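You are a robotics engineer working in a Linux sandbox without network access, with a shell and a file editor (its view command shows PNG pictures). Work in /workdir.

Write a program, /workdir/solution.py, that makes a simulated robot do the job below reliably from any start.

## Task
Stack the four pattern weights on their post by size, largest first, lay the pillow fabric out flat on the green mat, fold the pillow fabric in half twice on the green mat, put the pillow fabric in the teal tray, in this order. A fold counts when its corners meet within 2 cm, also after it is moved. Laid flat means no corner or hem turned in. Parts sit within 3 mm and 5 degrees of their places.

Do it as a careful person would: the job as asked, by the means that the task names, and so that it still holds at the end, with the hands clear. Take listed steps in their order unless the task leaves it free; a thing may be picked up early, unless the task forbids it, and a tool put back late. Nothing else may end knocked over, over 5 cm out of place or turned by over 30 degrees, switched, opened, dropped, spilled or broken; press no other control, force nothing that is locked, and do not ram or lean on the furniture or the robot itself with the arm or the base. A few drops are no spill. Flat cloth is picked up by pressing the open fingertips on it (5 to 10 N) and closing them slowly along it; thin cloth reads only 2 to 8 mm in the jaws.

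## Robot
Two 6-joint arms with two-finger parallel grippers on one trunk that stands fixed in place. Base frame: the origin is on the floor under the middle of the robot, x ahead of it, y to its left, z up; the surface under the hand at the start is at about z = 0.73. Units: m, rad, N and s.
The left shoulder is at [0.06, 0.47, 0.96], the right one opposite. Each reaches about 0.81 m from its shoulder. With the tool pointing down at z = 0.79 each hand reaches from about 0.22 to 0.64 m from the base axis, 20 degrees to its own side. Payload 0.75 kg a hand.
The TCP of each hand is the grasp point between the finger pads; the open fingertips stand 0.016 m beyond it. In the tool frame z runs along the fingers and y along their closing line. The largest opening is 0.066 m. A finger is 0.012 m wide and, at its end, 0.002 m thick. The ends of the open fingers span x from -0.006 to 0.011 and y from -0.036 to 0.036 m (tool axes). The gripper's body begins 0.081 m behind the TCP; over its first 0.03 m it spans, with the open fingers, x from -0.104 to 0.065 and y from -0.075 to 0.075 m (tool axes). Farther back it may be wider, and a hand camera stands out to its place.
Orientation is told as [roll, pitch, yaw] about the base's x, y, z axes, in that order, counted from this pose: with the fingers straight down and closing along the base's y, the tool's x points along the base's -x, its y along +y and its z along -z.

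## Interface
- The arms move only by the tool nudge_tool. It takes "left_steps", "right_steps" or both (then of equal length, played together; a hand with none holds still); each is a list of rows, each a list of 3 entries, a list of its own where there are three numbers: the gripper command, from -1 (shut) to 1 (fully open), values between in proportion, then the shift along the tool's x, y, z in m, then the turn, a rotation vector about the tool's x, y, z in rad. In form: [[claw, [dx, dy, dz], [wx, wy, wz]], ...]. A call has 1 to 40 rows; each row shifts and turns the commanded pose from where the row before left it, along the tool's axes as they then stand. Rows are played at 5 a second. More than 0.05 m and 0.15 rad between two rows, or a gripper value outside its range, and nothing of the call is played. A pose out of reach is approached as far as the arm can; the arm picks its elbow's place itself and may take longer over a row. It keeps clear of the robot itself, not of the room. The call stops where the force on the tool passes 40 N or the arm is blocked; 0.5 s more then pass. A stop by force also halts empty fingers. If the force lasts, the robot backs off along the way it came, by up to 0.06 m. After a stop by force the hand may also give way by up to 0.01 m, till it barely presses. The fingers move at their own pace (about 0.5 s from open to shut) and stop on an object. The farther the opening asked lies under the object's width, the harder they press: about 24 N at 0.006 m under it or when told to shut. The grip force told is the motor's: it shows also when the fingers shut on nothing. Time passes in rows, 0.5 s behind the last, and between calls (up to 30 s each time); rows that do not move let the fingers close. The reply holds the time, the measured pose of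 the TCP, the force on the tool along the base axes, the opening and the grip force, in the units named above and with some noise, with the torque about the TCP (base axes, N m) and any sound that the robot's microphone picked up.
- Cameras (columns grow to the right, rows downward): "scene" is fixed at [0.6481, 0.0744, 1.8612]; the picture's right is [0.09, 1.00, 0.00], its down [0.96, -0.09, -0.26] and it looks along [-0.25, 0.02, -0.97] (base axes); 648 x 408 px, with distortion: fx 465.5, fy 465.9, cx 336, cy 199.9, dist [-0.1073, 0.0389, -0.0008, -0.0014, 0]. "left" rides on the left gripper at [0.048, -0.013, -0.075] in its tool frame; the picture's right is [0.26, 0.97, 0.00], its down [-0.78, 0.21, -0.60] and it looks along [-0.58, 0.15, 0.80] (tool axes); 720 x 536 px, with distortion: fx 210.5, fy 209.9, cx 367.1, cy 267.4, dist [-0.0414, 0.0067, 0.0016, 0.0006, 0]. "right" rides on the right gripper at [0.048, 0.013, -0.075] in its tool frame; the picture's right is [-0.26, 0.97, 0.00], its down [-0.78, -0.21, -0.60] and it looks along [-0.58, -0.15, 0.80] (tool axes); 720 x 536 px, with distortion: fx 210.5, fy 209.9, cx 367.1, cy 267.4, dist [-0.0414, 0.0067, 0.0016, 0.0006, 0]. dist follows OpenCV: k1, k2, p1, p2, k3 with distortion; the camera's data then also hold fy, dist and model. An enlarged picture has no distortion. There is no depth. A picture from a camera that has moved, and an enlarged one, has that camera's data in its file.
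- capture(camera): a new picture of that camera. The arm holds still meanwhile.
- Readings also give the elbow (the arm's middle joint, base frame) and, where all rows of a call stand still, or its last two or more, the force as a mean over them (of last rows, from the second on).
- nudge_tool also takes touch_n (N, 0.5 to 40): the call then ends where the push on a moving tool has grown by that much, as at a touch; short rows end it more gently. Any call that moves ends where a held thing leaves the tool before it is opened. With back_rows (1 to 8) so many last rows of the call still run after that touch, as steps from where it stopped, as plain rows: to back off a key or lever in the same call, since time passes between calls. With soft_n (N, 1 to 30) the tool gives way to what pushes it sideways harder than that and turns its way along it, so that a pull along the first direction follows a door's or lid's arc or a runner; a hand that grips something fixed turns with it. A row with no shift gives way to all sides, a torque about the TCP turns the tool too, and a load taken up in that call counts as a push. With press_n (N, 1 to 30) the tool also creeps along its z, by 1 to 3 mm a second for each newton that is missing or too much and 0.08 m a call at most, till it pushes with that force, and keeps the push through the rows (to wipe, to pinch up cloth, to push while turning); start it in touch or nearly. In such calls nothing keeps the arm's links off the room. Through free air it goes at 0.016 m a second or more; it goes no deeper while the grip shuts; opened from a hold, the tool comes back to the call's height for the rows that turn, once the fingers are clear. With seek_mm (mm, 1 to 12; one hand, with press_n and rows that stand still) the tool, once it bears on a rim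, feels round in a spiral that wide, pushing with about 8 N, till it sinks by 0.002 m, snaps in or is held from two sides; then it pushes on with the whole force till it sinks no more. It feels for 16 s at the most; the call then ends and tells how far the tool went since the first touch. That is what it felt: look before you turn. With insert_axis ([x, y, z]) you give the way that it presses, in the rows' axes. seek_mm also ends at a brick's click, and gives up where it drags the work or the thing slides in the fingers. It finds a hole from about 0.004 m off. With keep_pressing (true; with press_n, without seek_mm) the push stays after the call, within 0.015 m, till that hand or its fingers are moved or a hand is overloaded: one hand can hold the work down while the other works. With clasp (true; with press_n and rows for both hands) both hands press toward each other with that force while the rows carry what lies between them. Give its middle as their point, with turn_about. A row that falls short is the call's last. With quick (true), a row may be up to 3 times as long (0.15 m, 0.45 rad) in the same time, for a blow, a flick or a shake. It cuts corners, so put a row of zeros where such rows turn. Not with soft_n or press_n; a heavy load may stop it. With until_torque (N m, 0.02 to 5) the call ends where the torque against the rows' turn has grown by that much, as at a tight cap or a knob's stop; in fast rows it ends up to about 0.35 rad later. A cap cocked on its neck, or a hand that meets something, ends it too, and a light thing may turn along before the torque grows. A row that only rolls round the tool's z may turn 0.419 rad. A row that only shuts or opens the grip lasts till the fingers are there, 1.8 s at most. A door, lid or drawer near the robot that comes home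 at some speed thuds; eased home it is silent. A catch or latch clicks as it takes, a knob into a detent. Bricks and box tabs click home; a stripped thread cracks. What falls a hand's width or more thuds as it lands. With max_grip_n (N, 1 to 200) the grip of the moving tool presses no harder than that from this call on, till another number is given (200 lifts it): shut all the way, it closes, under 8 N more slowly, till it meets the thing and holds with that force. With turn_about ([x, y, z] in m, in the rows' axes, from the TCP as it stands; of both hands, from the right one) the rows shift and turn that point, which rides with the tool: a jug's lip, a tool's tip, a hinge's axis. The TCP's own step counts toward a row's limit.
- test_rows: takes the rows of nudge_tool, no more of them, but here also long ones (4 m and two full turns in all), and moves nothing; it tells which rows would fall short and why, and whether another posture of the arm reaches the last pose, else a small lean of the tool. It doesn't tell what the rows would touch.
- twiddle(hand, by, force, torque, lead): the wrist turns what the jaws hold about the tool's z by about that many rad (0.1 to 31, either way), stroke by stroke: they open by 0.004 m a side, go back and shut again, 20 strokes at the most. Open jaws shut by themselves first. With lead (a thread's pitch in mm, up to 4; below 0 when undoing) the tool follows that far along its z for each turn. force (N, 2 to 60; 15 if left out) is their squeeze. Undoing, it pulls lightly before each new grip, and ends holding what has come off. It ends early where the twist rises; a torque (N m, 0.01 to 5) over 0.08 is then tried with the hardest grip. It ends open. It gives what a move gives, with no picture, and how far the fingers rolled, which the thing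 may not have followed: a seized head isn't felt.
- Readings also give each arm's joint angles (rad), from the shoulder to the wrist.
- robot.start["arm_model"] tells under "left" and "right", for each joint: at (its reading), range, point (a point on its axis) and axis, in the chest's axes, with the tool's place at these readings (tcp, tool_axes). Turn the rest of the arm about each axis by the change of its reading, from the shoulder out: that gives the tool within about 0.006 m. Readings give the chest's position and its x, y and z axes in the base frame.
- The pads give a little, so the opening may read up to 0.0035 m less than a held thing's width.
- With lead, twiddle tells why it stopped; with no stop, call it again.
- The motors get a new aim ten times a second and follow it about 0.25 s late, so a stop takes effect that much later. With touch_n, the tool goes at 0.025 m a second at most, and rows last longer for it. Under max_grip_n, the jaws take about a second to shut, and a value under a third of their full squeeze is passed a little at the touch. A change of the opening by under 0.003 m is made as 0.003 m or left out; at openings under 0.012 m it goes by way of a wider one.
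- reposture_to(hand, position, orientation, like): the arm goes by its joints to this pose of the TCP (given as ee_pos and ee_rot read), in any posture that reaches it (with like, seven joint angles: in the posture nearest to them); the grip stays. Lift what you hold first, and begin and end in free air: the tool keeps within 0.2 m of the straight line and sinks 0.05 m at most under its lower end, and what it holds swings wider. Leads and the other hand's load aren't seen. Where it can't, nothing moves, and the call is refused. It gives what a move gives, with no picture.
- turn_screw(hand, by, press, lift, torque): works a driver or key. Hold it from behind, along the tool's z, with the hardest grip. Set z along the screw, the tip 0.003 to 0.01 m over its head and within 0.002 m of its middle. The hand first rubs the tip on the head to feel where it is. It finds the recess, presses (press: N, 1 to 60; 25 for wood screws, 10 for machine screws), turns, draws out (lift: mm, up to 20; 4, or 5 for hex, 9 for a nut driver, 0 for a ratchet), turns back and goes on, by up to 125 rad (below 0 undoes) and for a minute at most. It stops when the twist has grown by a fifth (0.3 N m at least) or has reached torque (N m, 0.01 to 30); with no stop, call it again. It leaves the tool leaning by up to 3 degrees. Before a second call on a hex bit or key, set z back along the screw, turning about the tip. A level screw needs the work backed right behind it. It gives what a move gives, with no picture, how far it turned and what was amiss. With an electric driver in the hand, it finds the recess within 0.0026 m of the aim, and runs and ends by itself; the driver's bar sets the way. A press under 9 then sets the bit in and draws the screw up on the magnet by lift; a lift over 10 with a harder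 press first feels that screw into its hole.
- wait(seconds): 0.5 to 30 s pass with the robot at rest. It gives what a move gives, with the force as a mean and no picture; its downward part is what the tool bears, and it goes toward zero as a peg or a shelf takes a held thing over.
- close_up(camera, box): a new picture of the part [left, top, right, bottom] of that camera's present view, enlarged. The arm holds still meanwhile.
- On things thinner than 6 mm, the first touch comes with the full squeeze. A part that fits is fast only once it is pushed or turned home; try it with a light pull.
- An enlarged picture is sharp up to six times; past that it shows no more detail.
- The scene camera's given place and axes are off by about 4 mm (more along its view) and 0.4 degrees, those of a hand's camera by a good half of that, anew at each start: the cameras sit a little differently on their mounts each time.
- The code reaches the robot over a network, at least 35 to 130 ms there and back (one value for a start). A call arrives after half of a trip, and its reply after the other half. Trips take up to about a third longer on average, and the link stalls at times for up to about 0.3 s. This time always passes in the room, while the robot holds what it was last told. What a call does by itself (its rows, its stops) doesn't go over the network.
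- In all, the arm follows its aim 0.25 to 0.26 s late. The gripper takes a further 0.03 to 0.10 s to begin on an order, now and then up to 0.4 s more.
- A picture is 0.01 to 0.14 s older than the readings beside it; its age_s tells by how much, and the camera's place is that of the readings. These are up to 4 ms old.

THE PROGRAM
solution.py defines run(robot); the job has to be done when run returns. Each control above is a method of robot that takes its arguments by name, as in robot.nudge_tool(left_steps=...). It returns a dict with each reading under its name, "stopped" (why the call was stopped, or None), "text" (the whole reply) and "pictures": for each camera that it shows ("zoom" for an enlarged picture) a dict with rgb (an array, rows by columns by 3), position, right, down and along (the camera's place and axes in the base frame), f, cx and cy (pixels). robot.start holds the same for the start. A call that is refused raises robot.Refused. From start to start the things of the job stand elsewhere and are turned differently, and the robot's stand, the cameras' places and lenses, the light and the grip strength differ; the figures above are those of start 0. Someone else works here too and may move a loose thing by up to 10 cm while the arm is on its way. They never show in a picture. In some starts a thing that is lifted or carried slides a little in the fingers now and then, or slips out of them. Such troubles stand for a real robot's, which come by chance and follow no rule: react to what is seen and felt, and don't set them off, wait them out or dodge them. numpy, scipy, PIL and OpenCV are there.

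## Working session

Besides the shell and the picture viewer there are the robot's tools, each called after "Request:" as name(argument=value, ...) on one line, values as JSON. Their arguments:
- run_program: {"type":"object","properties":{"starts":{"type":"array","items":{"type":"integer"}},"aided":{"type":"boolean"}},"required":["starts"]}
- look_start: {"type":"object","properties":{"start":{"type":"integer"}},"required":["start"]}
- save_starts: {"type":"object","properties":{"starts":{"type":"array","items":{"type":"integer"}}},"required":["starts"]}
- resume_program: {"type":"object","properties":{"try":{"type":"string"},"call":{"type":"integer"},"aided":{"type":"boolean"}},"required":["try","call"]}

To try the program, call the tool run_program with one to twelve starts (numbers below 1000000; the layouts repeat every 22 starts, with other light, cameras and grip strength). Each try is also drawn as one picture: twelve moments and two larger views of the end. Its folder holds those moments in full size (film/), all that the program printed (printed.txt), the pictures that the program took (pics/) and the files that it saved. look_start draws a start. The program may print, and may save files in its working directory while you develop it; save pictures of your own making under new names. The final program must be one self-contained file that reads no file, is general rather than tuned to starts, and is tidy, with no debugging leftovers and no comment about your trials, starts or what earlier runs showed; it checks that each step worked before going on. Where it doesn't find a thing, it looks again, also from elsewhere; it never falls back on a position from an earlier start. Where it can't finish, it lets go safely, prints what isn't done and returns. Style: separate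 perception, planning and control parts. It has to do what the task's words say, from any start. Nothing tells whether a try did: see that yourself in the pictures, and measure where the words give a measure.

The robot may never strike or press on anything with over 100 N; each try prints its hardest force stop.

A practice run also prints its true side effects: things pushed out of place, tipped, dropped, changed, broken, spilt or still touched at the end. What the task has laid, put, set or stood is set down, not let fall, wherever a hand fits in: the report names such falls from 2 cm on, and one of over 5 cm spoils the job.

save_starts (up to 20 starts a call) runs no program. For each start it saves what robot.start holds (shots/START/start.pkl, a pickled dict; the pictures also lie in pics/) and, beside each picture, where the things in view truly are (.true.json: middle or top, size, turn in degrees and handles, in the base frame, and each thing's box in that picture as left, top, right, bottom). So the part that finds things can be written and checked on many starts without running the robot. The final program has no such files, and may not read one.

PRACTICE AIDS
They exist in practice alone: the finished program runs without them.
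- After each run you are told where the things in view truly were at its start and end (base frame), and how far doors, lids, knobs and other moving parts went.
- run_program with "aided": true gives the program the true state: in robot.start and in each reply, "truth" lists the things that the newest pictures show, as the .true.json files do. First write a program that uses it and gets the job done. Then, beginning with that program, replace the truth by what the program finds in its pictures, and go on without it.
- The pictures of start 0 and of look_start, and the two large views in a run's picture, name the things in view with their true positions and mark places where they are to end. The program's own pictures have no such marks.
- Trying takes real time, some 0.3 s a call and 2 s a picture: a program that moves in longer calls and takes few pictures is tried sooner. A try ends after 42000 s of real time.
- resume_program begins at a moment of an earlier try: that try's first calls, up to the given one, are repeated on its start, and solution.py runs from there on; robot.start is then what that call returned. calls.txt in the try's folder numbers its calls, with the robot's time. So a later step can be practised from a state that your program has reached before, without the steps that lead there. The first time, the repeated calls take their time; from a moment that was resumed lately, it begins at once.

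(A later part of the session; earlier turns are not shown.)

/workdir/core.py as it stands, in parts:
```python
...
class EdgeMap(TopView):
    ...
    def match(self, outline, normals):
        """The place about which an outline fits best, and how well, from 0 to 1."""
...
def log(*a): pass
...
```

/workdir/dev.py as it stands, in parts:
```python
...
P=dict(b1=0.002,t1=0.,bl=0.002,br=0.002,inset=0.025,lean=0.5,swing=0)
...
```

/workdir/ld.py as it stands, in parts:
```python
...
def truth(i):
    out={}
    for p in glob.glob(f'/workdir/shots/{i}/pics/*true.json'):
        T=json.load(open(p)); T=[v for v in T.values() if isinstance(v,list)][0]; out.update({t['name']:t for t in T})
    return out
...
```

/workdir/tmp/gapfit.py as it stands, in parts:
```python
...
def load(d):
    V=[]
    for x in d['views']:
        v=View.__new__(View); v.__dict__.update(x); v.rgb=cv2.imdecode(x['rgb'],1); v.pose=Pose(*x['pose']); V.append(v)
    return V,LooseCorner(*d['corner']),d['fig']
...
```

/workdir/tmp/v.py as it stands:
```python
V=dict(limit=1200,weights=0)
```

```bash
cd /workdir; for p in "264 150 200" "274 175 232" "275 160 208" "266 745 795" "265 142 182"; do set -- $p; echo == $1; awk -v a=$2 -v b=$3 '{n=substr($1,2)+0; if(n>=a && n<=b) print}' runs/171_start$1/log.txt | grep -E "NOTE|PINCHED" | cut -c1-200; done
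```

```text
== 264
[155 219s 762r] NOTE FOLD[18,-440,0][17,-440,2]
[155 219s 762r] NOTE size [19,13] 1.046
[155 219s 762r] NOTE ends [[0.97, 18.0, 11.0], [0.96, 10.0, 10.0]]
[161 236s 812r] NOTE right 0-3[-7,2,-1]1-2[-8,6,0]
[165 238s 820r] NOTE FOLD[-430,-3,0][-431,1,1]
[165 238s 820r] NOTE size [16,6] 1.032
[165 238s 820r] NOTE depth 14
[166 247s 824r] NOTE near [-7,2,-1]
[169 250s 834r] NOTE ease left 25.1
[172 255s 871r] PINCHED left 0.0039
[173 255s 873r] PINCHED right 0.0099
[177 259s 896r] NOTE end [508,42]
[179 264s 928r] NOTE [-43,-6,37] [-65,-8,17]
[181 267s 945r] NOTE [-29,21,52] [-59,-7,19]
[183 269s 957r] NOTE [1,-3,8] [-60,-14,14]
[192 285s 983r] NOTE FOLD[70,[-48,-8,15],[12,6,1],[21,0,1],[14,2,6]]
[192 285s 983r] NOTE size [16,18] 1.104
[192 285s 983r] NOTE beyond [[-2,2],[-1,0],[-1,0]] [[67,-4],[7,6],[-2,-1],[5,2]]
== 274
[179 255s 815r] NOTE FOLD[51,-436,-5][45,-435,-10]
[179 255s 815r] NOTE size [19,15] 1.058
[179 255s 815r] NOTE ends [[0.98, 15.0, 11.0], [0.99, 10.0, 10.0]]
[185 272s 867r] NOTE right 0-3[-8,1,0]1-2[-7,6,-5]
[189 274s 875r] NOTE FOLD[-435,-6,-6][-434,-1,-11]
[189 274s 875r] NOTE size [22,11] 1.05
[189 274s 875r] NOTE depth -35
[200 291s 914r] NOTE FOLD[-427,-9,-6][-426,-3,-11]
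[200 291s 914r] NOTE size [15,8] 1.046
[201 298s 918r] NOTE near [-8,0,0]
[206 306s 957r] PINCHED left 0.0032
[207 306s 958r] PINCHED right 0.0094
[211 310s 984r] NOTE end [527,22]
[213 315s 1017r] NOTE [-43,2,35] [-66,2,3]
[215 318s 1034r] NOTE [-39,23,41] [-68,-1,0]
[217 320s 1042r] NOTE [-8,-1,-1] [-71,-2,0]
[226 335s 1068r] NOTE FOLD[76,[-52,1,6],[18,2,4],[24,-5,7],[10,2,4]]
[226 335s 1068r] NOTE size [27,22] 1.164
[226 335s 1068r] NOTE beyond [[2,1],[4,-5],[6,-6]] [[80,3],[9,0],[5,-7],[17,1]]
== 275
[163 234s 733r] NOTE FOLD[47,-435,0][40,-436,-1]
[163 234s 733r] NOTE size [17,12] 1.051
[163 234s 733r] NOTE ends [[0.98, 16.0, 11.0], [0.97, 10.0, 10.0]]
[169 250s 778r] NOTE right 0-3[-8,2,0]1-2[-9,8,-2]
[173 253s 784r] NOTE FOLD[-435,-2,0][-436,4,-2]
[173 253s 784r] NOTE size [25,21] 1.06
[173 253s 784r] NOTE depth 21
[174 260s 788r] NOTE near [-8,2,0]
[177 264s 795r] NOTE ease left 20.6
[180 269s 831r] PINCHED left 0.0031
[181 269s 832r] PINCHED right 0.0022
[185 273s 860r] NOTE end [507,-24]
[187 278s 895r] NOTE [-39,19,29] [-44,5,17]
[189 281s 914r] NOTE [-34,33,35] [-38,29,49]
[191 283s 924r] NOTE [-4,25,12] [-21,19,20]
[201 299s 954r] NOTE FOLD[42,[-17,10,21],[4,-8,1],[11,-18,4],[1,16,13]]
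[201 299s 954r] NOTE size [19,19] 1.079
[201 299s 954r] NOTE beyond [[0,1],[1,-1],[3,-2]] [[31,23],[8,7],[0,-2],[14,31]]
== 266
[745 1149s 3352r] NOTE FOLD[-34,437,6][-34,434,0]
[745 1149s 3352r] NOTE size [13,17] 1.047
[745 1149s 3352r] NOTE ends [[0.97, 19.0, 10.0], [0.99, 9.0, 10.0]]
[751 1166s 3389r] NOTE right 0-3[13,-3,7]1-2[11,-2,0]
[755 1168s 3395r] NOTE FOLD[436,-12,7][434,-11,0]
[755 1168s 3395r] NOTE size [16,15] 1.042
[755 1168s 3395r] NOTE depth 20
[756 1176s 3399r] NOTE near [-11,2,0]
[759 1180s 3409r] NOTE ease right 21.0
[764 1188s 3446r] PINCHED left 0.0029
[765 1188s 3447r] PINCHED right 0.0022
[769 1192s 3470r] NOTE end [516,-20]
[773 1199s 3503r] NOTE [-32,15,47] [-40,14,17]
[775 1202s 3516r] NOTE [-63,14,4] [-87,29,7]
[777 1204s 3523r] NOTE [-61,17,6] [-87,33,8]
[787 1220s 3548r] NOTE FOLD[106,[47,-16,4],[-28,6,7],[-53,21,8],[34,-12,1]]
[787 1220s 3548r] NOTE size [16,-1] 0.991
[787 1220s 3548r] NOTE beyond [[-3,3],[-2,1],[0,0]] [[-2,2],[75,15],[101,28],[11,4]]
== 265
[145 210s 767r] NOTE FOLD[-1,441,0][6,438,1]
[145 210s 767r] NOTE size [16,20] 1.05
[145 210s 767r] NOTE ends [[0.99, 8.0, 11.0], [0.96, 26.0, 11.0]]
[151 228s 819r] NOTE left 0-3[-17,-4,0]1-2[-15,0,-1]
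[155 231s 826r] NOTE FOLD[-432,-3,0][-430,1,-1]
[155 231s 826r] NOTE size [17,12] 1.038
[155 231s 826r] NOTE depth 29
[156 239s 831r] NOTE near [-17,-4,0]
[161 248s 870r] PINCHED left 0.0026
[162 248s 872r] PINCHED right 0.0036
[166 252s 903r] NOTE end [518,-8]
[168 257s 940r] NOTE [-20,-3,44] [-31,-9,17]
[170 260s 959r] NOTE [-27,-15,63] [-43,-21,40]
[172 263s 973r] NOTE [33,-8,0] [17,-11,18]
[182 279s 1007r] NOTE FOLD[33,[1,-6,19],[-16,4,1],[-2,6,2],[17,-4,1]]
[182 279s 1007r] NOTE size [12,11] 1.038
[182 279s 1007r] NOTE beyond [[-18,9],[-17,7],[1,-2]] [[-3,9],[13,-1],[-1,-3],[-19,7]]
[182 279s 1007r] NOTE MISHAP the strip's end has fallen beyond the other one
```

```bash
cd /workdir; cat > tmp/t9.py <<'E'
import re,glob
rows=[]
for f in sorted(glob.glob('runs/1[4-7]*/log.txt')):
    L=[l.split('] ',1)[-1] for l in open(f).read().split('\n')]
    side=None;st=0;k=0
    for i,l in enumerate(L):
        if l.startswith('NOTE FLAT'): k+=1
        m=re.match(r'NOTE (left|right) 0-3',l)
        if m: side=m[1]
        if l.startswith('NOTE near'): st=1;P={'left':[],'right':[]};near=l.split()[2];ease=[]
        if st==1 and l.startswith('NOTE ease'): ease.append(l.split()[2][0]+l.split()[3])
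        if st==1 and l.startswith('PINCHED'): P[l.split()[1]].append(round(1000*float(l.split()[2]),1))
        if l.startswith('NOTE MISHAP'): st=0
        m=re.match(r'NOTE FOLD\[(\d+),\[',l)
        if st==1 and m and side and P['left']:
            st=0; g=[];end='';b=''
            for x in L[i:]:
                mm=re.match(r'NOTE FOLD\[(\d+),\[',x)
                if mm: g.append(int(mm[1]))
                if x.startswith('NOTE beyond'): b=x.split()[-1]
                if re.match('NOTE (MISHAP|DONE|FAILED|FLAT)',x): end=x.split()[1]; break
            o='left' if side=='right' else 'right'
            rows.append((len(P[side])>1,P[side][-1],f[5:-8],k,side[0],near,P[side],P[o],' '.join(ease),g[0],min(g),end,b))
for r in sorted(rows): print(*r[2:])
E
python3 tmp/t9.py | cut -c1-170
```

```text
171_start271 1 r [-8,2,0] [1.9] [4.4]  26 17 DONE [[20,14],[6,3],[0,-1],[11,4]]
154_start168 2 l [-5,-3,-4] [2.2] [4.6]  25 24 MISHAP [[22,0],[4,1],[-1,-2],[-2,5]]
154_start92 2 r [-7,4,-1] [2.2] [3.4] r20.8 32 31 MISHAP [[0,-3],[13,2],[19,8],[28,14]]
154_start94 1 r [-9,3,-2] [2.2] [3.8]  22 11 DONE [[11,5],[10,6],[-1,1],[-8,8]]
155_start178 1 r [-10,2,-2] [2.2] [5.0]  55 42 MISHAP [[53,5],[10,3],[-1,-1],[-2,10]]
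155_start180 1 l [-10,0,-3] [2.2] [8.3, 4.8] l21.2 r24.0 19 18 MISHAP [[-2,2],[-6,12],[5,4],[9,0]]
156_start209 1 r [-6,1,-4] [2.2] [2.9]  37 35 MISHAP [[25,30],[6,18],[1,9],[5,26]]
164_start226 1 r [-15,3,-2] [2.2] [3.2]  19 11 DONE [[-1,7],[4,19],[12,15],[9,10]]
170_start252 2 r [-12,-2,0] [2.2] [3.4]  136 28 MISHAP [[-3,2],[9,9],[116,69],[14,-1]]
171_start266 2 r [-11,2,0] [2.2] [2.9] r21.0 106 106 MISHAP [[-2,2],[75,15],[101,28],[11,4]]
171_start275 1 r [-8,2,0] [2.2] [3.1] l20.6 42 37 MISHAP [[31,23],[8,7],[0,-2],[14,31]]
149_start42 1 r [-10,1,0] [2.3] [5.3]  27 22 DONE [2,0]
149_start44 1 r [-8,0,0] [2.3] [4.4]  36 14 DONE [6,3]
150_start50 1 r [-10,6,-1] [2.3] [4.3]  28 23 MISHAP [[27,2],[8,5],[1,-1],[22,3]]
151_start58 1 r [-9,8,0] [2.3] [3.2]  20 14 MISHAP [[12,4],[7,11],[0,1],[-4,2]]
151_start58 2 l [-15,-14,-7] [2.3] [2.9]  180 180 MISHAP [[132,97],[-8,7],[-24,7],[42,15]]
151_start60 1 r [-12,-1,-1] [2.3] [1.9, 1.7, 2.1, 2.5]  30 25 MISHAP [[21,8],[6,8],[-6,6],[5,20]]
151_start62 2 r [-9,-1,0] [2.3] [4.6]  24 21 MISHAP [[-1,-1],[13,4],[19,3],[22,-4]]
151_start64 1 r [-14,2,0] [2.3] [4.8]  18 17 MISHAP [[5,13],[7,-1],[-4,3],[2,15]]
151_start66 1 l [9,2,-2] [2.3] [4.0]  32 32 MISHAP [[-32,10],[-17,9],[-1,3],[-25,6]]
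152_start79 1 r [-12,2,0] [2.3] [4.0]  23 17 DONE [[14,-1],[8,2],[-4,-2],[-5,-1]]
155_start188 1 r [-9,2,-2] [2.3] [3.4]  20 15  [[11,9],[10,0],[-2,-1],[0,10]]
156_start208 1 r [-3,-1,-3] [2.3] [3.8] r20.5 30 30 MISHAP [[25,-3],[5,6],[-3,0],[15,0]]
169_start241 1 r [-10,17,-6] [2.3] [3.5]  30 19 MISHAP [[9,25],[7,3],[-3,1],[4,13]]
170_start252 1 r [-7,6,-9] [2.3] [3.6]  41 18 MISHAP [[34,-10],[7,2],[-2,-2],[6,0]]
171_start270 1 r [4,-4,-4] [2.3] [4.7]  19 9 DONE [[18,4],[9,2],[0,-2],[0,4]]
150_start46 1 r [-7,3,-3] [2.4] [6.4, 3.3]  37 37 MISHAP [[24,-8],[3,11],[-8,6],[-9,6]]
150_start55 1 r [-6,-1,-5] [2.4] [2.4]  44 37 MISHAP [[17,28],[8,4],[0,-1],[20,36]]
151_start67 1 r [-8,3,0] [2.4] [6.6, 3.3]  25 10 MISHAP [[21,-4],[7,4],[-2,-1],[9,1]]
152_start75 1 r [-9,3,0] [2.4] [4.8]  18 10 DONE [[10,5],[7,5],[-3,0],[-7,9]]
152_start80 1 l [-17,-9,-11] [2.4] [9.6, 2.4]  24 23 MISHAP [[-4,-1],[3,-11],[16,-7],[16,-8]]
154_start171 1 r [-17,-4,-10] [2.4] [4.8]  52 51 MISHAP [[-5,3],[12,3],[19,2],[39,32]]
154_start174 2 r [-15,8,0] [2.4] [3.5] r21.1 39 37 MISHAP [[2,-2],[15,-6],[39,-8],[28,22]]
154_start93 1 l [-12,2,-11] [2.4] [3.1]  23 19 MISHAP [[-11,5],[-10,10],[9,1],[2,4]]
154_start95 1 r [-9,-2,-4] [2.4] [8.0, 2.4]  166 16 DONE [[157,57],[11,7],[3,-3],[6,-3]]
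155_start181 1 r [-12,2,0] [2.4] [3.2] r21.8 24 20  [[8,14],[8,5],[-2,1],[0,23]]
155_start186 1 r [-15,12,-3] [2.4] [3.7]  89 89 MISHAP [[88,21],[15,3],[1,-3],[81,8]]
155_start190 1 r [-10,2,-5] [2.4] [4.4]  23 18 MISHAP [[15,13],[7,3],[0,-1],[8,16]]
156_start203 1 r [-12,1,0] [2.4] [5.1]  22 12 DONE [[17,3],[9,7],[-2,0],[1,9]]
169_start243 1 l [9,6,-2] [2.4] [3.8] l21.2 9 7 MISHAP [[4,5],[1,5],[-3,-1],[-2,3]]
169_start250 1 r [-10,6,-2] [2.4] [4.8]  20 11 MISHAP [[14,4],[6,3],[1,-2],[-6,4]]
170_start263 2 l [-10,-10,-5] [2.4] [3.4]  32 24 MISHAP [[16,32],[7,16],[-2,10],[-11,29]]
171_start264 2 l [14,7,-2] [2.4] [5.4, 2.1]  21 21 MISHAP [[3,3],[19,-10],[1,-1],[0,0]]
149_start37 1 r [-6,2,-2] [2.5] [9.5, 4.0]  26 11 DONE [-1,1]
150_start51 1 r [-9,4,-1] [2.5] [3.8]  27 17 MISHAP [[22,10],[10,3],[0,-3],[12,7]]
150_start54 1 r [-8,1,-4] [2.5] [3.4]  17 14 MISHAP [[5,9],[8,7],[-1,1],[-7,10]]
150_start56 1 r [11,-6,-3] [2.5] [2.3]  15 12 DONE [[10,-3],[6,7],[-1,-1],[3,-5]]
151_start64 2 l [-19,-2,-15] [2.5] [4.2]  26 26 MISHAP [[0,-4],[-12,8],[-25,2],[-1,-4]]
152_start69 1 r [11,-1,-3] [2.5] [4.0]  16 9 MISHAP [[13,0],[8,2],[-2,-3],[4,7]]
154_start91 1 r [-10,3,0] [2.5] [4.5] l23.3 33 5 DONE [[25,2],[9,3],[0,-2],[-6,2]]
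154_start92 1 r [-7,5,0] [2.5] [4.2]  35 12 MISHAP [[31,-7],[10,2],[-2,-1],[13,-1]]
154_start92 3 l [-12,2,-4] [2.5] [3.4]  24 13 DONE [[0,-1],[6,2],[19,-7],[10,-3]]
164_start229 1 r [-9,4,-1] [2.5] [3.6]  25 18 MISHAP [[9,-2],[5,5],[-4,-1],[-12,12]]
170_start256 1 r [-10,1,-1] [2.5] [4.3]  22 12 DONE [[9,10],[6,5],[-1,3],[5,20]]
171_start272 2 l [-16,-2,-11] [2.5] [9.0, 2.2]  27 24 MISHAP [[16,-12],[6,8],[-1,-1],[2,-2]]
150_start45 1 r [14,-5,-1] [2.6] [5.2, 2.2]  10 10 MISHAP [[0,-3],[7,1],[-2,-2],[3,1]]
150_start49 1 r [-15,-1,-1] [2.6] [13.7, 3.8]  31 17 DONE [[26,-11],[7,6],[-1,-1],[5,3]]
151_start58 3 l [-22,1,-13] [2.6] [3.5]  12 11 MISHAP [[7,8],[8,8],[-2,3],[2,8]]
151_start65 2 l [-13,0,-12] [2.6] [3.8]  45 45 MISHAP [[-28,16],[-17,14],[9,8],[2,25]]
151_start68 1 r [-7,2,-2] [2.6] [3.5]  23 15 MISHAP [[20,-3],[9,6],[1,0],[-2,4]]
154_start93 2 l [-13,-4,-13] [2.6] [3.6]  20 20 MISHAP [[-7,2],[7,17],[6,0],[2,2]]
156_start210 1 r [-11,2,-1] [2.6] [4.6]  29 19 MISHAP [[15,5],[8,11],[0,0],[-12,10]]
164_start222 2 r [-8,4,0] [2.6] [3.6] l23.3 25 15 MISHAP [[-2,-2],[9,3],[22,0],[10,0]]
164_start224 1 r [-11,2,0] [2.6] [4.4] l21.3 25 12 FAILED [[16,5],[5,4],[-4,-2],[-5,16]]
169_start251 1 r [-10,1,-3] [2.6] [4.1]  31 31 MISHAP [[22,8],[0,25],[-3,7],[-9,13]]
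171_start265 1 l [-17,-4,0] [2.6] [3.6]  33 33 MISHAP [[-3,9],[13,-1],[-1,-3],[-19,7]]
171_start265 2 l [-5,1,-1] [2.6] [4.0] l22.1 19 17 MISHAP [[-2,-4],[3,6],[16,1],[16,-1]]
171_start266 1 r [-9,6,-4] [2.6] [5.3, 2.2] l20.1 23 18 MISHAP [[18,1],[6,1],[-2,0],[7,-1]]
149_start38 1 r [-7,1,-1] [2.7] [6.9, 2.7]  15 14 DONE [-2,-3]
150_start47 1 r [-10,4,0] [2.7] [3.7]  27 10 DONE [[21,2],[0,6],[-6,1],[1,9]]
150_start52 1 r [-8,2,0] [2.7] [4.8]  25 25 MISHAP [[21,3],[9,2],[-2,-2],[0,15]]
151_start59 2 l [-12,-8,-3] [2.7] [9.0, 3.2]  25 25 MISHAP [[5,-3],[-4,1],[-16,1],[-3,-8]]
151_start65 1 l [-13,3,-11] [2.7] [3.5]  62 62 MISHAP [[-30,9],[-12,14],[29,2],[-19,8]]
152_start78 1 r [-12,4,-4] [2.7] [2.4]  14 13 MISHAP [[2,5],[10,4],[-3,1],[8,0]]
154_start168 1 r [-11,4,0] [2.7] [3.7]  121 121 MISHAP [[116,5],[3,8],[-5,0],[113,9]]
154_start174 1 r [-8,4,0] [2.7] [3.5]  27 12 MISHAP [[17,-4],[6,5],[-2,1],[-6,2]]
156_start211 1 r [-14,2,-2] [2.7] [4.2] l20.4 24 12 DONE [[19,-1],[11,-4],[-2,-3],[5,2]]
169_start244 1 r [-7,1,0] [2.7] [3.1]  30 14 DONE [[18,25],[7,18],[-1,9],[11,20]]
170_start262 1 r [9,-4,-2] [2.7] [4.9]  22 14 MISHAP [[19,10],[10,5],[1,-1],[10,6]]
170_start262 2 r [-12,-1,-1] [2.7] [3.4]  26 23 MISHAP [[-5,2],[-3,21],[11,11],[5,0]]
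171_start264 3 r [-9,0,0] [2.7] [5.1]  42 15 DONE [[0,-1],[8,5],[40,-11],[9,2]]
149_start35 1 r [-12,7,0] [2.8] [3.2]  73 28 DONE [2,0]
156_start205 1 r [11,-5,-7] [2.8] [3.4]  21 21 MISHAP [[12,-12],[13,6],[6,-5],[7,-8]]
164_start223 1 r [11,-3,-6] [2.8] [8.8, 2.1, 2.1, 2.4]  16 11 MISHAP [[16,-7],[9,-1],[1,-1],[12,-1]]
164_start227 1 r [-11,7,-4] [2.8] [3.2]  15 15 MISHAP [[0,1],[3,10],[0,1],[-6,-3]]
169_start243 2 r [-13,3,0] [2.8] [4.6]  33 21 MISHAP [[0,1],[14,8],[31,-1],[18,-4]]
169_start248 1 r [-9,5,-1] [2.8] [3.9] l20.5 28 14 MISHAP [[25,7],[6,3],[0,-1],[8,6]]
171_start269 1 r [-13,4,-2] [2.8] [3.8] l22.3 37 18 DONE [[36,4],[13,4],[1,-2],[5,13]]
151_start59 1 r [-8,3,-1] [2.9] [5.0]  27 7 MISHAP [[24,0],[3,2],[0,-3],[8,2]]
152_start77 1 r [-16,1,-1] [2.9] [8.1, 2.1, 2.3]  22 22 MISHAP [[9,5],[16,-14],[0,-3],[18,-1]]
154_start99 1 r [-6,3,0] [2.9] [3.2]  20 14 MISHAP [[17,-11],[9,5],[0,0],[5,-5]]
155_start189 1 r [-8,4,0] [2.9] [3.8] l22.4 25 14  [[18,15],[7,4],[-1,0],[7,9]]
164_start228 1 r [-8,4,0] [2.9] [4.3] l20.4 36 10 MISHAP [[26,-1],[7,6],[-1,-1],[-7,9]]
170_start261 1 l [-8,4,-8] [2.9] [2.9]  17 14 DONE [[0,-5],[1,10],[13,-1],[8,-6]]
164_start221 1 r [-11,4,-1] [3.0] [4.4] l23.5 28 16 MISHAP [[23,8],[5,4],[0,-2],[11,10]]
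164_start225 1 r [8,-2,-2] [3.0] [4.8]  11 11 MISHAP [[6,8],[5,15],[-2,6],[-3,10]]
169_start240 1 r [-11,9,0] [3.0] [4.6] l20.3 36 34 MISHAP [[34,-5],[10,2],[1,-1],[9,3]]
170_start260 1 r [-6,3,0] [3.0] [3.6]  26 15 MISHAP [[26,-7],[9,7],[1,-3],[19,-6]]
151_start63 1 r [-11,5,-1] [3.2] [2.8]  34 34 MISHAP [[21,-8],[13,-1],[0,0],[-3,17]]
170_start257 1 r [-10,2,-1] [3.2] [4.8]  21 11 DONE [[19,6],[11,5],[2,0],[2,8]]
171_start267 2 l [-9,-2,0] [3.2] [7.2, 2.2]  26 25 MISHAP [[27,3],[13,1],[1,-4],[7,13]]
154_start96 2 l [-23,3,-18] [3.3] [4.4] l20.9 28 11 MISHAP [[24,-7],[5,0],[-1,-1],[9,-3]]
149_start43 1 r [-10,2,0] [3.5] [3.8]  30 30 MISHAP [-2,-2]
171_start268 1 l [-7,0,-1] [3.6] [3.9]  23 14 MISHAP [[-1,-2],[14,1],[19,-3],[5,0]]
151_start61 1 l [-8,1,-1] [3.8] [4.0]  37 37 MISHAP [[-29,6],[-19,11],[1,-2],[-19,1]]
152_start70 1 l [-11,1,-5] [3.9] [3.5]  97 96 MISHAP [[-2,8],[93,7],[82,0],[34,17]]
154_start96 1 r [-5,5,0] [4.4] [8.1, 1.9, 2.2] l21.5 30 28 MISHAP [[21,-5],[4,19],[0,0],[12,-6]]
171_start273 1 r [-7,6,0] [4.8] [4.8]  28 25 FAILED [[21,4],[13,5],[0,0],[-6,7]]
156_start201 1 r [-7,-1,0] [7.7] [4.8]  159 151 MISHAP [[148,55],[7,4],[0,-3],[17,2]]
156_start200 1 r [-7,1,-1] [7.8] [3.6] l21.1 116 96 MISHAP [[97,63],[7,11],[0,1],[80,13]]
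156_start209 2 l [-7,0,-6] [7.8] [3.5]  28 27 MISHAP [[-3,-2],[4,3],[20,2],[8,0]]
156_start207 1 r [-9,3,0] [9.1] [4.2]  25 9 DONE [[22,-1],[8,5],[-2,0],[6,-1]]
164_start225 2 l [-4,1,-1] [9.3] [3.0]  59 53 MISHAP [[56,10],[10,-1],[-1,-3],[14,8]]
171_start274 1 r [-8,0,0] [9.4] [3.2]  76 76 MISHAP [[80,3],[9,0],[5,-7],[17,1]]
164_start227 2 l [-8,-2,-9] [9.6] [4.8]  30 30 MISHAP [[25,10],[9,8],[1,0],[20,17]]
171_start264 1 r [-7,2,-1] [9.9] [3.9] l25.1 70 70 MISHAP [[67,-4],[7,6],[-2,-1],[5,2]]
151_start62 1 r [-7,3,0] [10.3, 2.3] [4.6]  162 162 MISHAP [[149,65],[10,9],[0,0],[86,21]]
164_start221 2 r [-11,7,0] [2.9, 2.3] [2.7, 2.7]  24 18 MISHAP [[1,-4],[19,-4],[23,-6],[13,-3]]
164_start220 1 r [-10,1,-2] [1.7, 0.9, 2.1, 3.0] [4.6] r20.9 164 164 MISHAP [[150,64],[7,15],[2,-5],[124,48]]
156_start204 1 r [-5,4,-2] [2.9, 3.1] [4.1, 4.1] l20.3 14 14 DONE [[-2,17],[4,25],[-2,15],[-8,23]]
154_start98 3 l [-11,-1,-11] [2.1, 3.2] [2.5, 4.4]  95 95 MISHAP [[-2,1],[74,14],[93,5],[23,25]]
164_start229 3 r [19,-17,-1] [3.2, 3.2] [2.5, 2.9]  23 23 MISHAP [[4,-2],[21,-16],[7,-3],[20,-6]]
```

```bash
cd /workdir; grep -l Traceback runs/1[3-7][0-9]_*/printed.txt runs/1[3-7][0-9]_*/log.txt | while read f; do echo $f $(grep -E "^[A-Za-z.]*(Error|Iteration|error)" $f | tail -1 | cut -c1-160); done; cat runs/1[5-7][0-9]_*/log.txt | grep "NOTE FAILED" | sed 's/.*NOTE//' | sort | uniq -c; grep -v "#dev" src/00_head.py | sed -n 1,75p; cat mk.py
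```

```text
runs/131_start7/printed.txt
runs/162_start186/printed.txt NameError: name 'flatten_corners' is not defined. Did you mean: 'even_corners'?
runs/131_start7/log.txt
runs/140_start22/log.txt
runs/142_start22/log.txt
runs/143_start22/log.txt
runs/145_start22/log.txt
runs/147_start22/log.txt
runs/150_start45/log.txt TypeError: can't multiply sequence by non-int of type 'numpy.bool'
runs/150_start46/log.txt TypeError: can't multiply sequence by non-int of type 'numpy.bool'
runs/150_start48/log.txt TypeError: can't multiply sequence by non-int of type 'numpy.bool'
runs/150_start50/log.txt TypeError: can't multiply sequence by non-int of type 'numpy.bool'
runs/150_start51/log.txt TypeError: can't multiply sequence by non-int of type 'numpy.bool'
runs/150_start52/log.txt TypeError: can't multiply sequence by non-int of type 'numpy.bool'
runs/150_start53/log.txt TypeError: can't multiply sequence by non-int of type 'numpy.bool'
runs/150_start54/log.txt TypeError: can't multiply sequence by non-int of type 'numpy.bool'
runs/150_start55/log.txt TypeError: can't multiply sequence by non-int of type 'numpy.bool'
runs/162_start186/log.txt NameError: name 'flatten_corners' is not defined. Did you mean: 'even_corners'?
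      2  FAILED a pattern weight does not go on the post
      2  FAILED an arm is held up
      1  FAILED the fabric is not to be seen
      1  FAILED the fabric's corners do not meet
     76  FAILED time
"""Stack the pattern weights on their post, then spread, fold and put away the pillow fabric.

Parts, in order: geometry, perception (pictures to places), planning (places to
hand poses), control (hand poses to robot calls) and the job that ties them up.

All places are told in the base frame as pinned to the cutting mat: its inch grid
is the target against which the scene camera and both arms are calibrated.
"""
import re
from collections import namedtuple
from itertools import product

import cv2
import numpy as np
from scipy import ndimage
from scipy.interpolate import interp1d
from scipy.optimize import least_squares, minimize
from scipy.spatial.transform import Rotation

STEPS = ("stack the weights on their post", "lay the fabric out flat", "fold it in half twice", "put it in the teal tray")
FABRIC_ROUNDS = 60
PATIENCE = 9000.0  # the time after which the fabric is not taken up again
HANDS = ("left", "right")
OTHER = {"left": "right", "right": "left"}
SIDE = {"left": 1.0, "right": -1.0}
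TABLE_Z = 0.73
GRID_PITCH = 0.0254
MAT_SIZE = np.array([0.42, 0.52])
MAT_WARMTH = -0.22  # the logarithm of its red over its blue, in white light
FULL_OPENING = 0.066
FINGERTIP = np.array([0.003, 0.0, 0.0155])  # from the TCP, in tool axes
FABRIC_SIZE = np.array([0.31, 0.435])
STRIP_SIZE = FABRIC_SIZE * [0.5, 1]  # folded once
PACKET_SIZE = FABRIC_SIZE / 2  # folded twice
CORNERS_MEET = 0.0185  # the 2 cm that a fold may be off, less what measuring it may miss
CORNERS_PARTED = 0.0235  # the same, and what measuring it may add
LOWEST_CORNER = np.array([0.008, 0.005])  # the first fold hides it so far inside the next one, along and across
WEIGHT_DIAMETERS = (0.058, 0.050, 0.042, 0.034)
WEIGHT_THICKNESS = 0.014
WEIGHT_HOLE = 0.011
WEIGHT_UNDER_TIPS = 0.0025  # how far a held weight stands out below the fingertips
POST_BASE_DIAMETER = 0.09
POST_BASE_HEIGHT = 0.012
POST_HEIGHT = 0.084
TRAVEL_HEIGHT = 0.125
PINCH_PUSH = 4.5
FABRIC_GRIP = 0.002  # the opening that holds the fabric without creasing it for good
AIR_GRIP = 0.0008  # the opening that holds a single corner
ONE_LAYER = 0.00275  # the widest opening at which that grip has a pleat of a single layer
STROKING_JAWS = 0.006
PLEAT_WIDTH = 0.048  # how much of a hem a pinch gathers
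HEM_SPAN = 0.35  # between two hands that hold a long hem taut by its gathered ends
TOOL_DOWN = np.diag([-1.0, 1.0, -1.0])
UP = np.array([0.0, 0.0, 1.0])


class StepFailed(Exception):
    """A step of the job cannot be completed."""


class Mishap(StepFailed):
    """The fabric has not gone as meant, and has to be taken up afresh."""


# ======================================================================== geometry

Pose = namedtuple("Pose", "point axes")


def turn(vector):
    """Rotation matrix of a rotation vector."""
    return cv2.Rodrigues(np.asarray(vector, float))[0]


def turn_vector(matrix):
#!/usr/bin/env python3
"""mk.py [experiment.py [run call]] : build solution.py"""
import sys, glob, pickle, base64, zlib, re
src=''.join(open(f).read() for f in sorted(glob.glob('/workdir/src/*.py')))
open('/workdir/core.py','w').write(src+'\ndef log(*a): pass\ndef off_truth(*a): pass\ndef top_error(*a): pass\n')
if len(sys.argv)==1:
    out=''.join(l for l in src.splitlines(True) if not l.rstrip().endswith('#dev')).rstrip()+'\n'
else:
    out=src.replace('def run(robot)','def real_run(robot)')+open('/workdir/dev.py').read()+''.join(open(f).read() for f in sys.argv[1].split(','))
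    if len(sys.argv)>2:
        D=[]
        for arg in sys.argv[2:]:
            r,n=arg.split(':'); d=pickle.load(open(f'/workdir/runs/{r}/state.pkl','rb')); n=int(n)
            d['state']=d.pop('states')[n]; d['n']=n; d['name']=r; D.append(d)
        out+='\nSTATE=%r\n'%base64.b64encode(zlib.compress(pickle.dumps(D)))
open('/workdir/solution.py','w').write(out); compile(out,'solution.py','exec')
```

```bash
cd /workdir; grep -l "FAILED a pattern" runs/1[5-7][0-9]_*/log.txt; grep -v "#dev" src/65_weights.py; grep -v "#dev" src/38_weight_plan.py; for r in 164 169 170; do echo $r $(grep -m1 "NOTE relay" runs/${r}_start*/log.txt | sed -E 's/.*\[[0-9]+ ([0-9]+)s.*/\1/' | tr '\n' ' '); done
```

```text
runs/152_start76/log.txt
runs/170_start254/log.txt
def survey(rig, table):
    """Find the post, the trays and the basket, or see where they have got to."""
    for _ in range(3):
        view = rig.scene_view()
        table.see_post(view)
        guesses = {name: (vessel.outline.middle, 0.12) for name, vessel in table.vessels.items()}
        if len(guesses) < len(VESSELS):
            fabric = fabric_extent(view)
            guesses = {"teal tray": (teal_patch(view), 0.08), "basket": (fabric and fabric.middle, 0.08),
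                       "weight tray": (table.post, 0.35)}
        for name, (near, spread) in guesses.items():
            if near is not None:
                table.see_vessel(view, name, near, spread)
        if table.post is not None and len(table.vessels) == len(VESSELS):
            return
    raise StepFailed("the post, the trays and the basket are not all to be seen")


def seek_weight(rig, table, diameter):
    """Find a weight with the scene camera: first in its tray, then in ever wider rings around it."""
    park(rig, ["right"])
    survey(rig, table)
    tray = table.vessels["weight tray"].outline
    for near in [tray.middle] + [tray.middle + radius * heading(angle) for radius in (0.2, 0.4)
                                 for angle in np.arange(-1.6, 1.7, 0.16 / radius)]:
        view = rig.scene_view(above(Rectangle(near, np.full(2, 0.3), 0.0).corners))
        if diameter in [size for size in WEIGHT_DIAMETERS if size <= diameter and table.see_weight(view, size, near, 0.14)]:
            return
    raise StepFailed("a pattern weight is not to be seen")


def take_weight(rig, table, diameter):
    """Grip a weight after a close look at it; tells the pose of the grip, or None if there was none."""
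    arm, opening = rig.arms["right"], min(diameter + 0.014, FULL_OPENING)
    for _ in range(3):
        expected, pose = table.weights[diameter], plan_weight_grasp(arm, table, diameter, opening)
        travel(rig, {"right": pose}, opening)
        rig.move({"right": raised(pose, 0.075)}, rest=1)
        view = rig.hand_view("right")
        if not table.see_weight(view, diameter, expected, 0.12):
            return None
        if length(table.weights[diameter] - expected) < 0.012:
            break
    pose = plan_weight_grasp(arm, table, diameter, opening)
    rig.steer("right", raised(pose, 0.02), 0.15)
    rig.steer("right", pose)
    rig.set_jaws({"right": 0.0})
    rig.move({"right": raised(pose, 0.02)}, speed=0.05)
    if abs(rig.opening("right") - diameter + 0.001) > 0.004:
        let_go(rig, ["right"], opening)
        return None
    return pose


def sight_post(rig, table, diameter):
    """From beside the post, see where it stands and how the weight sits in the hand.

    Tells the way from the weight's hole to the fingertips; None if either is not to be seen."""
    arm = rig.arms["right"]
    for _ in range(3):
        aside = leftward(arm.outward(table.post))
        aside *= np.copysign(0.105, (rig.goal("right").point[:2] - table.post) @ aside)
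        travel(rig, {"right": Pose(above(table.post + aside), plan_threading(arm, table.post))}, rest=1)
        view, tip = rig.hand_view("right"), rig.tip("right").point
        hole, score = max((find_weight(view, diameter, tip, 0.02, tip[2] - TABLE_Z - under, 0.0003)
                           for under in WEIGHT_UNDER_TIPS + np.arange(-0.002, 0.0071, 0.001)), key=lambda fit: fit[1])
        if not rig.holds("right") or score < 0.4:
            return None
        expected, seen = table.post, find_post(view, table.post, 0.13)
        if seen is None:
            park(rig, ["right"])
            survey(rig, table)
            continue
        table.post = seen
        if length(seen - expected) < 0.012:
            return tip[:2] - hole
    return None


def thread_weight(rig, table, diameter, seat):
    """Slide the held weight down the post to its seat; False if it does not go on."""
    offset = sight_post(rig, table, diameter)
    if offset is None:
        return False
    axes, allowance = rig.goal("right").axes, np.zeros(3)

    def lower_to(height, aside, speed=0.05):
        """Aim past a height by what the hand has lately missed; tells how far it stays above."""
        point = above(table.post + offset + aside, WEIGHT_UNDER_TIPS + height)
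        allowance[:] += 0.6 * (rig.miss("right") - allowance)
        rig.move({"right": Pose(point + allowance, axes)}, speed)
        return rig.tip("right").point[2] - point[2]

    lower_to(POST_HEIGHT + 0.022, 0.0, 0.15)
    for aside in (0.0, *0.0025 * heading(np.arange(4) * np.pi / 2)):
        for gap in (0.013, 0.007, 0.003):
            lower_to(POST_HEIGHT + gap, aside)
        if lower_to(POST_HEIGHT - 0.006, aside) < 0.0035:
            break
    else:
        return False
    # A weight that has slid down in the fingers is seated early.
    for height, tolerance in zip(np.linspace(POST_HEIGHT - 0.006, seat + 0.001, 4)[1:], (0.0035, 0.0035, 0.009)):
        if lower_to(height, aside) > tolerance or not rig.holds("right"):
            return False
    seen = find_post(rig.hand_view("right"), table.post, 0.02, least_score=0.2)
    return seen is not None and length(seen - table.post) < 0.008


def is_stacked(rig, table, diameter, seat):
    """Look down on the post for a weight at its seat."""
    travel(rig, {"right": Pose(above(table.post), plan_threading(rig.arms["right"], table.post))}, FULL_OPENING, rest=1)
    view = rig.hand_view("right")
    post = find_post(view, table.post, 0.13)
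    if post is None:
        return False
    table.post = post
    middle, score = find_disc(view, post, 0.01, [diameter], seat + WEIGHT_THICKNESS, 0.0005)
    return score > 0.5 and length(middle - post) < 0.006


def stack_weight(rig, table, diameter, seat):
    opening = min(diameter + 0.012, FULL_OPENING)
    for attempt in range(10):
        if attempt or diameter not in table.weights:
            seek_weight(rig, table, diameter)
        grasp = take_weight(rig, table, diameter)
        if grasp is None:
            continue
        seated = False
        try:
            seated = thread_weight(rig, table, diameter, seat)
        finally:
            if not seated and rig.holds("right"):
                travel(rig, {"right": grasp})
                rig.move({"right": raised(grasp, 0.002)}, speed=0.1)
            let_go(rig, ["right"], opening)
        if is_stacked(rig, table, diameter, seat):
            return
    raise StepFailed("a pattern weight does not go on the post")


def stack_weights(rig, table):
    park(rig)
    survey(rig, table)
    for level, diameter in enumerate(WEIGHT_DIAMETERS):
        stack_weight(rig, table, diameter, POST_BASE_HEIGHT + level * WEIGHT_THICKNESS)


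def plan_threading(arm, post):
    """The hand's axes for sliding a weight down the post."""
    pose, cost = hand_pose(arm, above(post + 0.015 * arm.outward(post), POST_BASE_HEIGHT), level=True)
    if cost > 10:
        raise StepFailed("the post is out of reach")
    return pose.axes


def plan_weight_grasp(arm, table, diameter, opening):
    """The pose that takes a weight, leaning as it will at the post, with the fingers clear of its neighbours."""
    place = table.weights[diameter]
    point = place + WEIGHT_UNDER_TIPS * UP
    at_post = plan_threading(arm, table.post)
    fingers = np.array([(x, side * (opening / 2 + 0.006), 0) for x in (-0.009, 0, 0.009) for side in (-1, 1)])
    inside = table.vessels.get(table.vessel_at(place))

    def cost(twist):
        axes = turn(twist * UP) @ at_post
        gaps = [length((point + fingers @ axes.T)[:, :2] - middle[:2]).min() - other / 2
                for other, middle in table.weights.items() if other < diameter]
        gaps.append(clearance(table.obstacles, point + hand_shape(opening) @ axes.T, inside).min())
        return 0.001 * abs(twist) - min(0.008, *gaps) + max(arm.overreach(point, axes), 0)

    return Pose(point, turn(min(np.arange(-1.7, 1.7, 0.1), key=cost) * UP) @ at_post)


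164 666 143 562 178 627 342 664 223 642
169 131 153 212 524 154 177 244 140
170 178 182 146 134 140 152 133 131 141 159 138
```

```bash
cd /workdir; cat e38.py; cat v.sh; python3 - <<'E'
import json,glob
for i in range(22):
    T=json.load(open(glob.glob(f'/workdir/shots/{i}/pics/*scene*true.json')[0])); T=[v for v in T.values() if isinstance(v,list)][0]
    print(i,[(t['name'][:5],[round(x,3) for x in (t.get('middle') or t.get('top'))[:2]],t.get('turn')) for t in T if 'mat' in t['name'] or 'teal' in t['name']])
E
grep -n "^def run" -A32 dev.py
```

```text
def main(robot):
    rig=Rig(robot); table=Table(calibrate(rig)); KEEP.update(limit=V.get('limit',300),again=V.get('again',0),seed=V.get('seed',0)); CHOICES.update(V.get('choices',{})); P.update(V.get('P',{}))
    try:
        if V.get('weights'):
            stack_weights(rig,table); Q=np.array(Spy.truth['weight post']['centre'])
            log('NOTE W',[ss(1000*(np.array(Spy.truth[n+' pattern weight']['centre'])-[*Q[:2],0.73])) for n in ('large','medium','small','tiny')])
        put_fabric_away(rig,table,[]); log('NOTE DONE',round(Spy.t))
    except StepFailed as e: log('NOTE FAILED',e)
#!/bin/bash
# v.sh experiment 'variant' run:call...
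e=$1; echo "V=$2" > tmp/v.py; shift; shift; ./mk.py $e,tmp/v.py "$@"
61:def run(robot):
62-    spy = Spy(robot)
63-    try: main(spy)
64-    except BaseException: log(traceback.format_exc()); print(traceback.format_exc()[-600:])
65-    rig = Spy.rig; st = dict(spy.start); st['pictures'] = {c: {**p, 'rgb': p['rgb'].shape} for c, p in st['pictures'].items()}
66-    pickle.dump(dict(start=st, states=Spy.states, errors={h: rig.arms[h].errors for h in HANDS}, scene=tuple(rig.scene.pose), gains=rig.gains, keep=KEEP), open('state.pkl', 'wb'))
67-    pickle.dump(_VIEWS, open('views.pkl', 'wb')); log('end')
68-FOCALS=[465,328,323,335,377,316,358,452,301,287,336,358,420,373,321,294,409,330,454,510,494,323]
69-def variant(rig, starts):
70-    return int(np.argmin([abs(FOCALS[s] + 0.5 - rig.scene.focal[0]) for s in starts]))
71-def true_obstacles():
72-    out = []; off = KEEP['off'][:2]
73-    for name, size, h in (('teal tray', None, 0.04), ('remnant basket', None, 0.06), ('pattern weight tray', None, 0.012), ('weight post', 0.088, 0.012), ('weight post', 0.05, 0.084)):
74-        t = Spy.truth.get(name)
75-        if t: out.append(Obstacle(Rectangle.around(Rectangle(np.array(t['centre'][:2]) + off, np.array([size, size] if size else t['size'][:2]), 0 if size else np.radians(t['yaw'])).corners), h))
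76-        else: log('no truth of', name)
77-    return out
78-def gaps():
79-    if not Spy.truth: return
80-    C = np.array(Spy.truth['pillow fabric']['own_corners']); D = 1000 * length(C[:, None] - C[None]); log('   GAPS', [int(D[a, b]) for a, b in ((0, 1), (1, 2), (2, 3), (3, 0), (0, 2), (1, 3))])
81-
82-def held_corners(rig):
83-    if not Spy.truth: return ''
84-    C=np.array(Spy.truth['pillow fabric']['own_corners'])+KEEP['off']
85-    return ' '.join(f"{h[0]}{np.argmin(d)}:{1000*d.min():.0f}" for h in HANDS for d in [length(C-rig.tip(h).point)])
86-def tip_error(rig,h,tip):
87-    if not Spy.truth: return tip
88-    C=np.array(Spy.truth['pillow fabric']['own_corners'])+KEEP['off']; k=np.argmin(C[:,2]); top=rig.tip(OTHER[h]).point
89-    return str((1000*(top[2]-C[:,2])).round().astype(int).tolist()).replace(' ','')+('None' if tip is None else str((1000*(tip-C[k])@turn(bearing(rig.arms[h].outward(top))*UP)).round().astype(int).tolist()).replace(' ',''))
90-def which_corner(tip):
91-    if not Spy.truth: return ''
92-    d=length(TC()-tip.place); return f'c{np.argmin(d)}:{1000*d.min():.0f}'
93-def TC(): return np.array(Spy.truth['pillow fabric']['own_corners'])[:,:2]+KEEP['off'][:2]Traceback (most recent call last):
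  File "<stdin>", line 4, in <module>
TypeError: 'NoneType' object is not subscriptable
```

```bash
cd /workdir; python3 - <<'E'
from ld import *
for i in range(22):
    T=truth(i)
    print(i,[(n[:5],[round(x,3) for x in t['centre'][:2]],t.get('yaw')) for n,t in T.items() if 'mat' in n or 'teal' in n])
E
awk '{n=substr($1,2)+0; if(n>=186 && n<=216) print}' runs/171_start273/log.txt | grep -vE "post|tray|basket" | cut -c1-200
```

```text
[188 267s 948r]    fabric [[0.491, -0.087, 0.747], [0.499, -0.086, 0.731], [0.512, -0.092, 0.731], [0.518, -0.086, 0.738]] open 0.28 top 0.757 {}
[188 267s 948r]    seen 0.0373 Rectangle(middle=array([ 0.398 , -0.0051]), size=array([0.2274, 0.1777]), yaw=np.float64(-0.06091088834591081))
[188 267s 948r] NOTE FOLD[28,[-14,1,17],[-6,2,1],[7,-4,1],[13,2,8]]
[188 267s 948r] NOTE size [23,10] 1.106
[188 267s 948r] NOTE beyond [[-5,7],[-1,2],[0,1]] [[21,4],[13,5],[0,0],[-6,7]]
[191 275s 961r]    left [ 0.4004 -0.0068  0.734 ] err [ 3.8 -3.6 10.7] [-0.6 -0.6  0.5] F [-5.3, 7.1, 20.8] o 0.066 q [ 0.96  1.19  0.61 -0.05  1.28  0.63]
[192 276s 968r]    left [ 0.4001 -0.0066  0.734 ] err [ 3.4 -3.3  7.8] [-0.5 -0.6  0.5] F [-6.4, 7.1, 12.9] o 0.066 q [ 0.96  1.2   0.61 -0.05  1.29  0.63]
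[193 281s 1005r]    left [0.3495 0.0535 0.7339] err [ 1.2 -6.8  7.7] [-1.1 -0.5  0. ] F [3.9, -6.6, 7.0] o 0.066 q [ 0.98  0.85  1.31 -0.05  0.94 -0.88]
[193 281s 1005r]    right [ 0.1559 -0.221   1.0042] err [-2.1 -2.5  4.2] [-0.   0.   0.1] F [1.1, 1.5, 0.8] o 0.0058 q [ 1.16 -0.26  1.99 -0.06  1.47 -0.03]
[199 285s 1018r]    fabric [[0.283, -0.037, 0.748], [0.285, -0.044, 0.731], [0.28, -0.057, 0.731], [0.286, -0.064, 0.738]] open 0.28 top 0.756 {}
[199 285s 1018r]    seen 0.0395 Rectangle(middle=array([0.3354, 0.0584]), size=array([0.1937, 0.2288]), yaw=np.float64(-0.0020188092643345667))
[199 285s 1018r] NOTE FOLD[28,[0,14,18],[2,6,1],[-4,-6,1],[2,-14,8]]
[199 285s 1018r] NOTE size [39,11] 1.171
[203 292s 1023r] NOTE ruck 0.96 0.76
[203 292s 1025r] NOTE fit 0.93 [ 5.1 -0.2  0.7  0.   0.4]
[203 292s 1025r] NOTE gap 29 [25,-2,15] true 29 [[29,-3,18],[22,-1,1],[9,-6,1],[2,0,8]]
[206 299s 1036r]    left [0.2471 0.1299 0.7315] err [ 1.5 -2.8  3.8] [-0.3 -0.1  0.2] F [-3.1, 7.3, 16.5] o 0.0058 q [0.97 0.5  2.13 0.55 0.29 0.35]
[207 300s 1040r]    left [0.2471 0.1297 0.7315] err [ 1.6 -3.1  5.4] [-0.5  0.   0.1] F [-4.9, 10.0, 22.0] o 0.0065 q [0.97 0.5  2.13 0.56 0.29 0.33]
[209 302s 1052r]    right [0.2915 0.0163 0.7345] err [2.6 0.1 4.4] [ 0.4 -0.3 -0. ] F [-1.5, -5.5, 7.3] o 0.0054 q [1.04 0.79 1.48 0.23 0.66 0.84]
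[210 303s 1058r]    right [0.2906 0.0154 0.7344] err [ 1.7 -0.8  2.8] [-0.2 -0.1  0.1] F [-1.1, -2.4, 2.7] o 0.0051 q [1.04 0.79 1.48 0.22 0.67 0.85]
[216 309s 1079r]    fabric [[0.284, -0.072, 0.746], [0.286, -0.077, 0.731], [0.281, -0.09, 0.731], [0.288, -0.096, 0.738]] open 0.28 top 0.753 {}
[216 309s 1079r]    seen 0.0401 Rectangle(middle=array([0.3326, 0.0293]), size=array([0.1941, 0.2308]), yaw=np.float64(0.051931528904436655))
[216 309s 1079r] NOTE FOLD[25,[-1,12,16],[1,7,1],[-4,-6,1],[3,-12,8]]
[216 309s 1079r] NOTE size [39,13] 1.19Traceback (most recent call last):
  File "<stdin>", line 4, in <module>
KeyError: 'centre'
```

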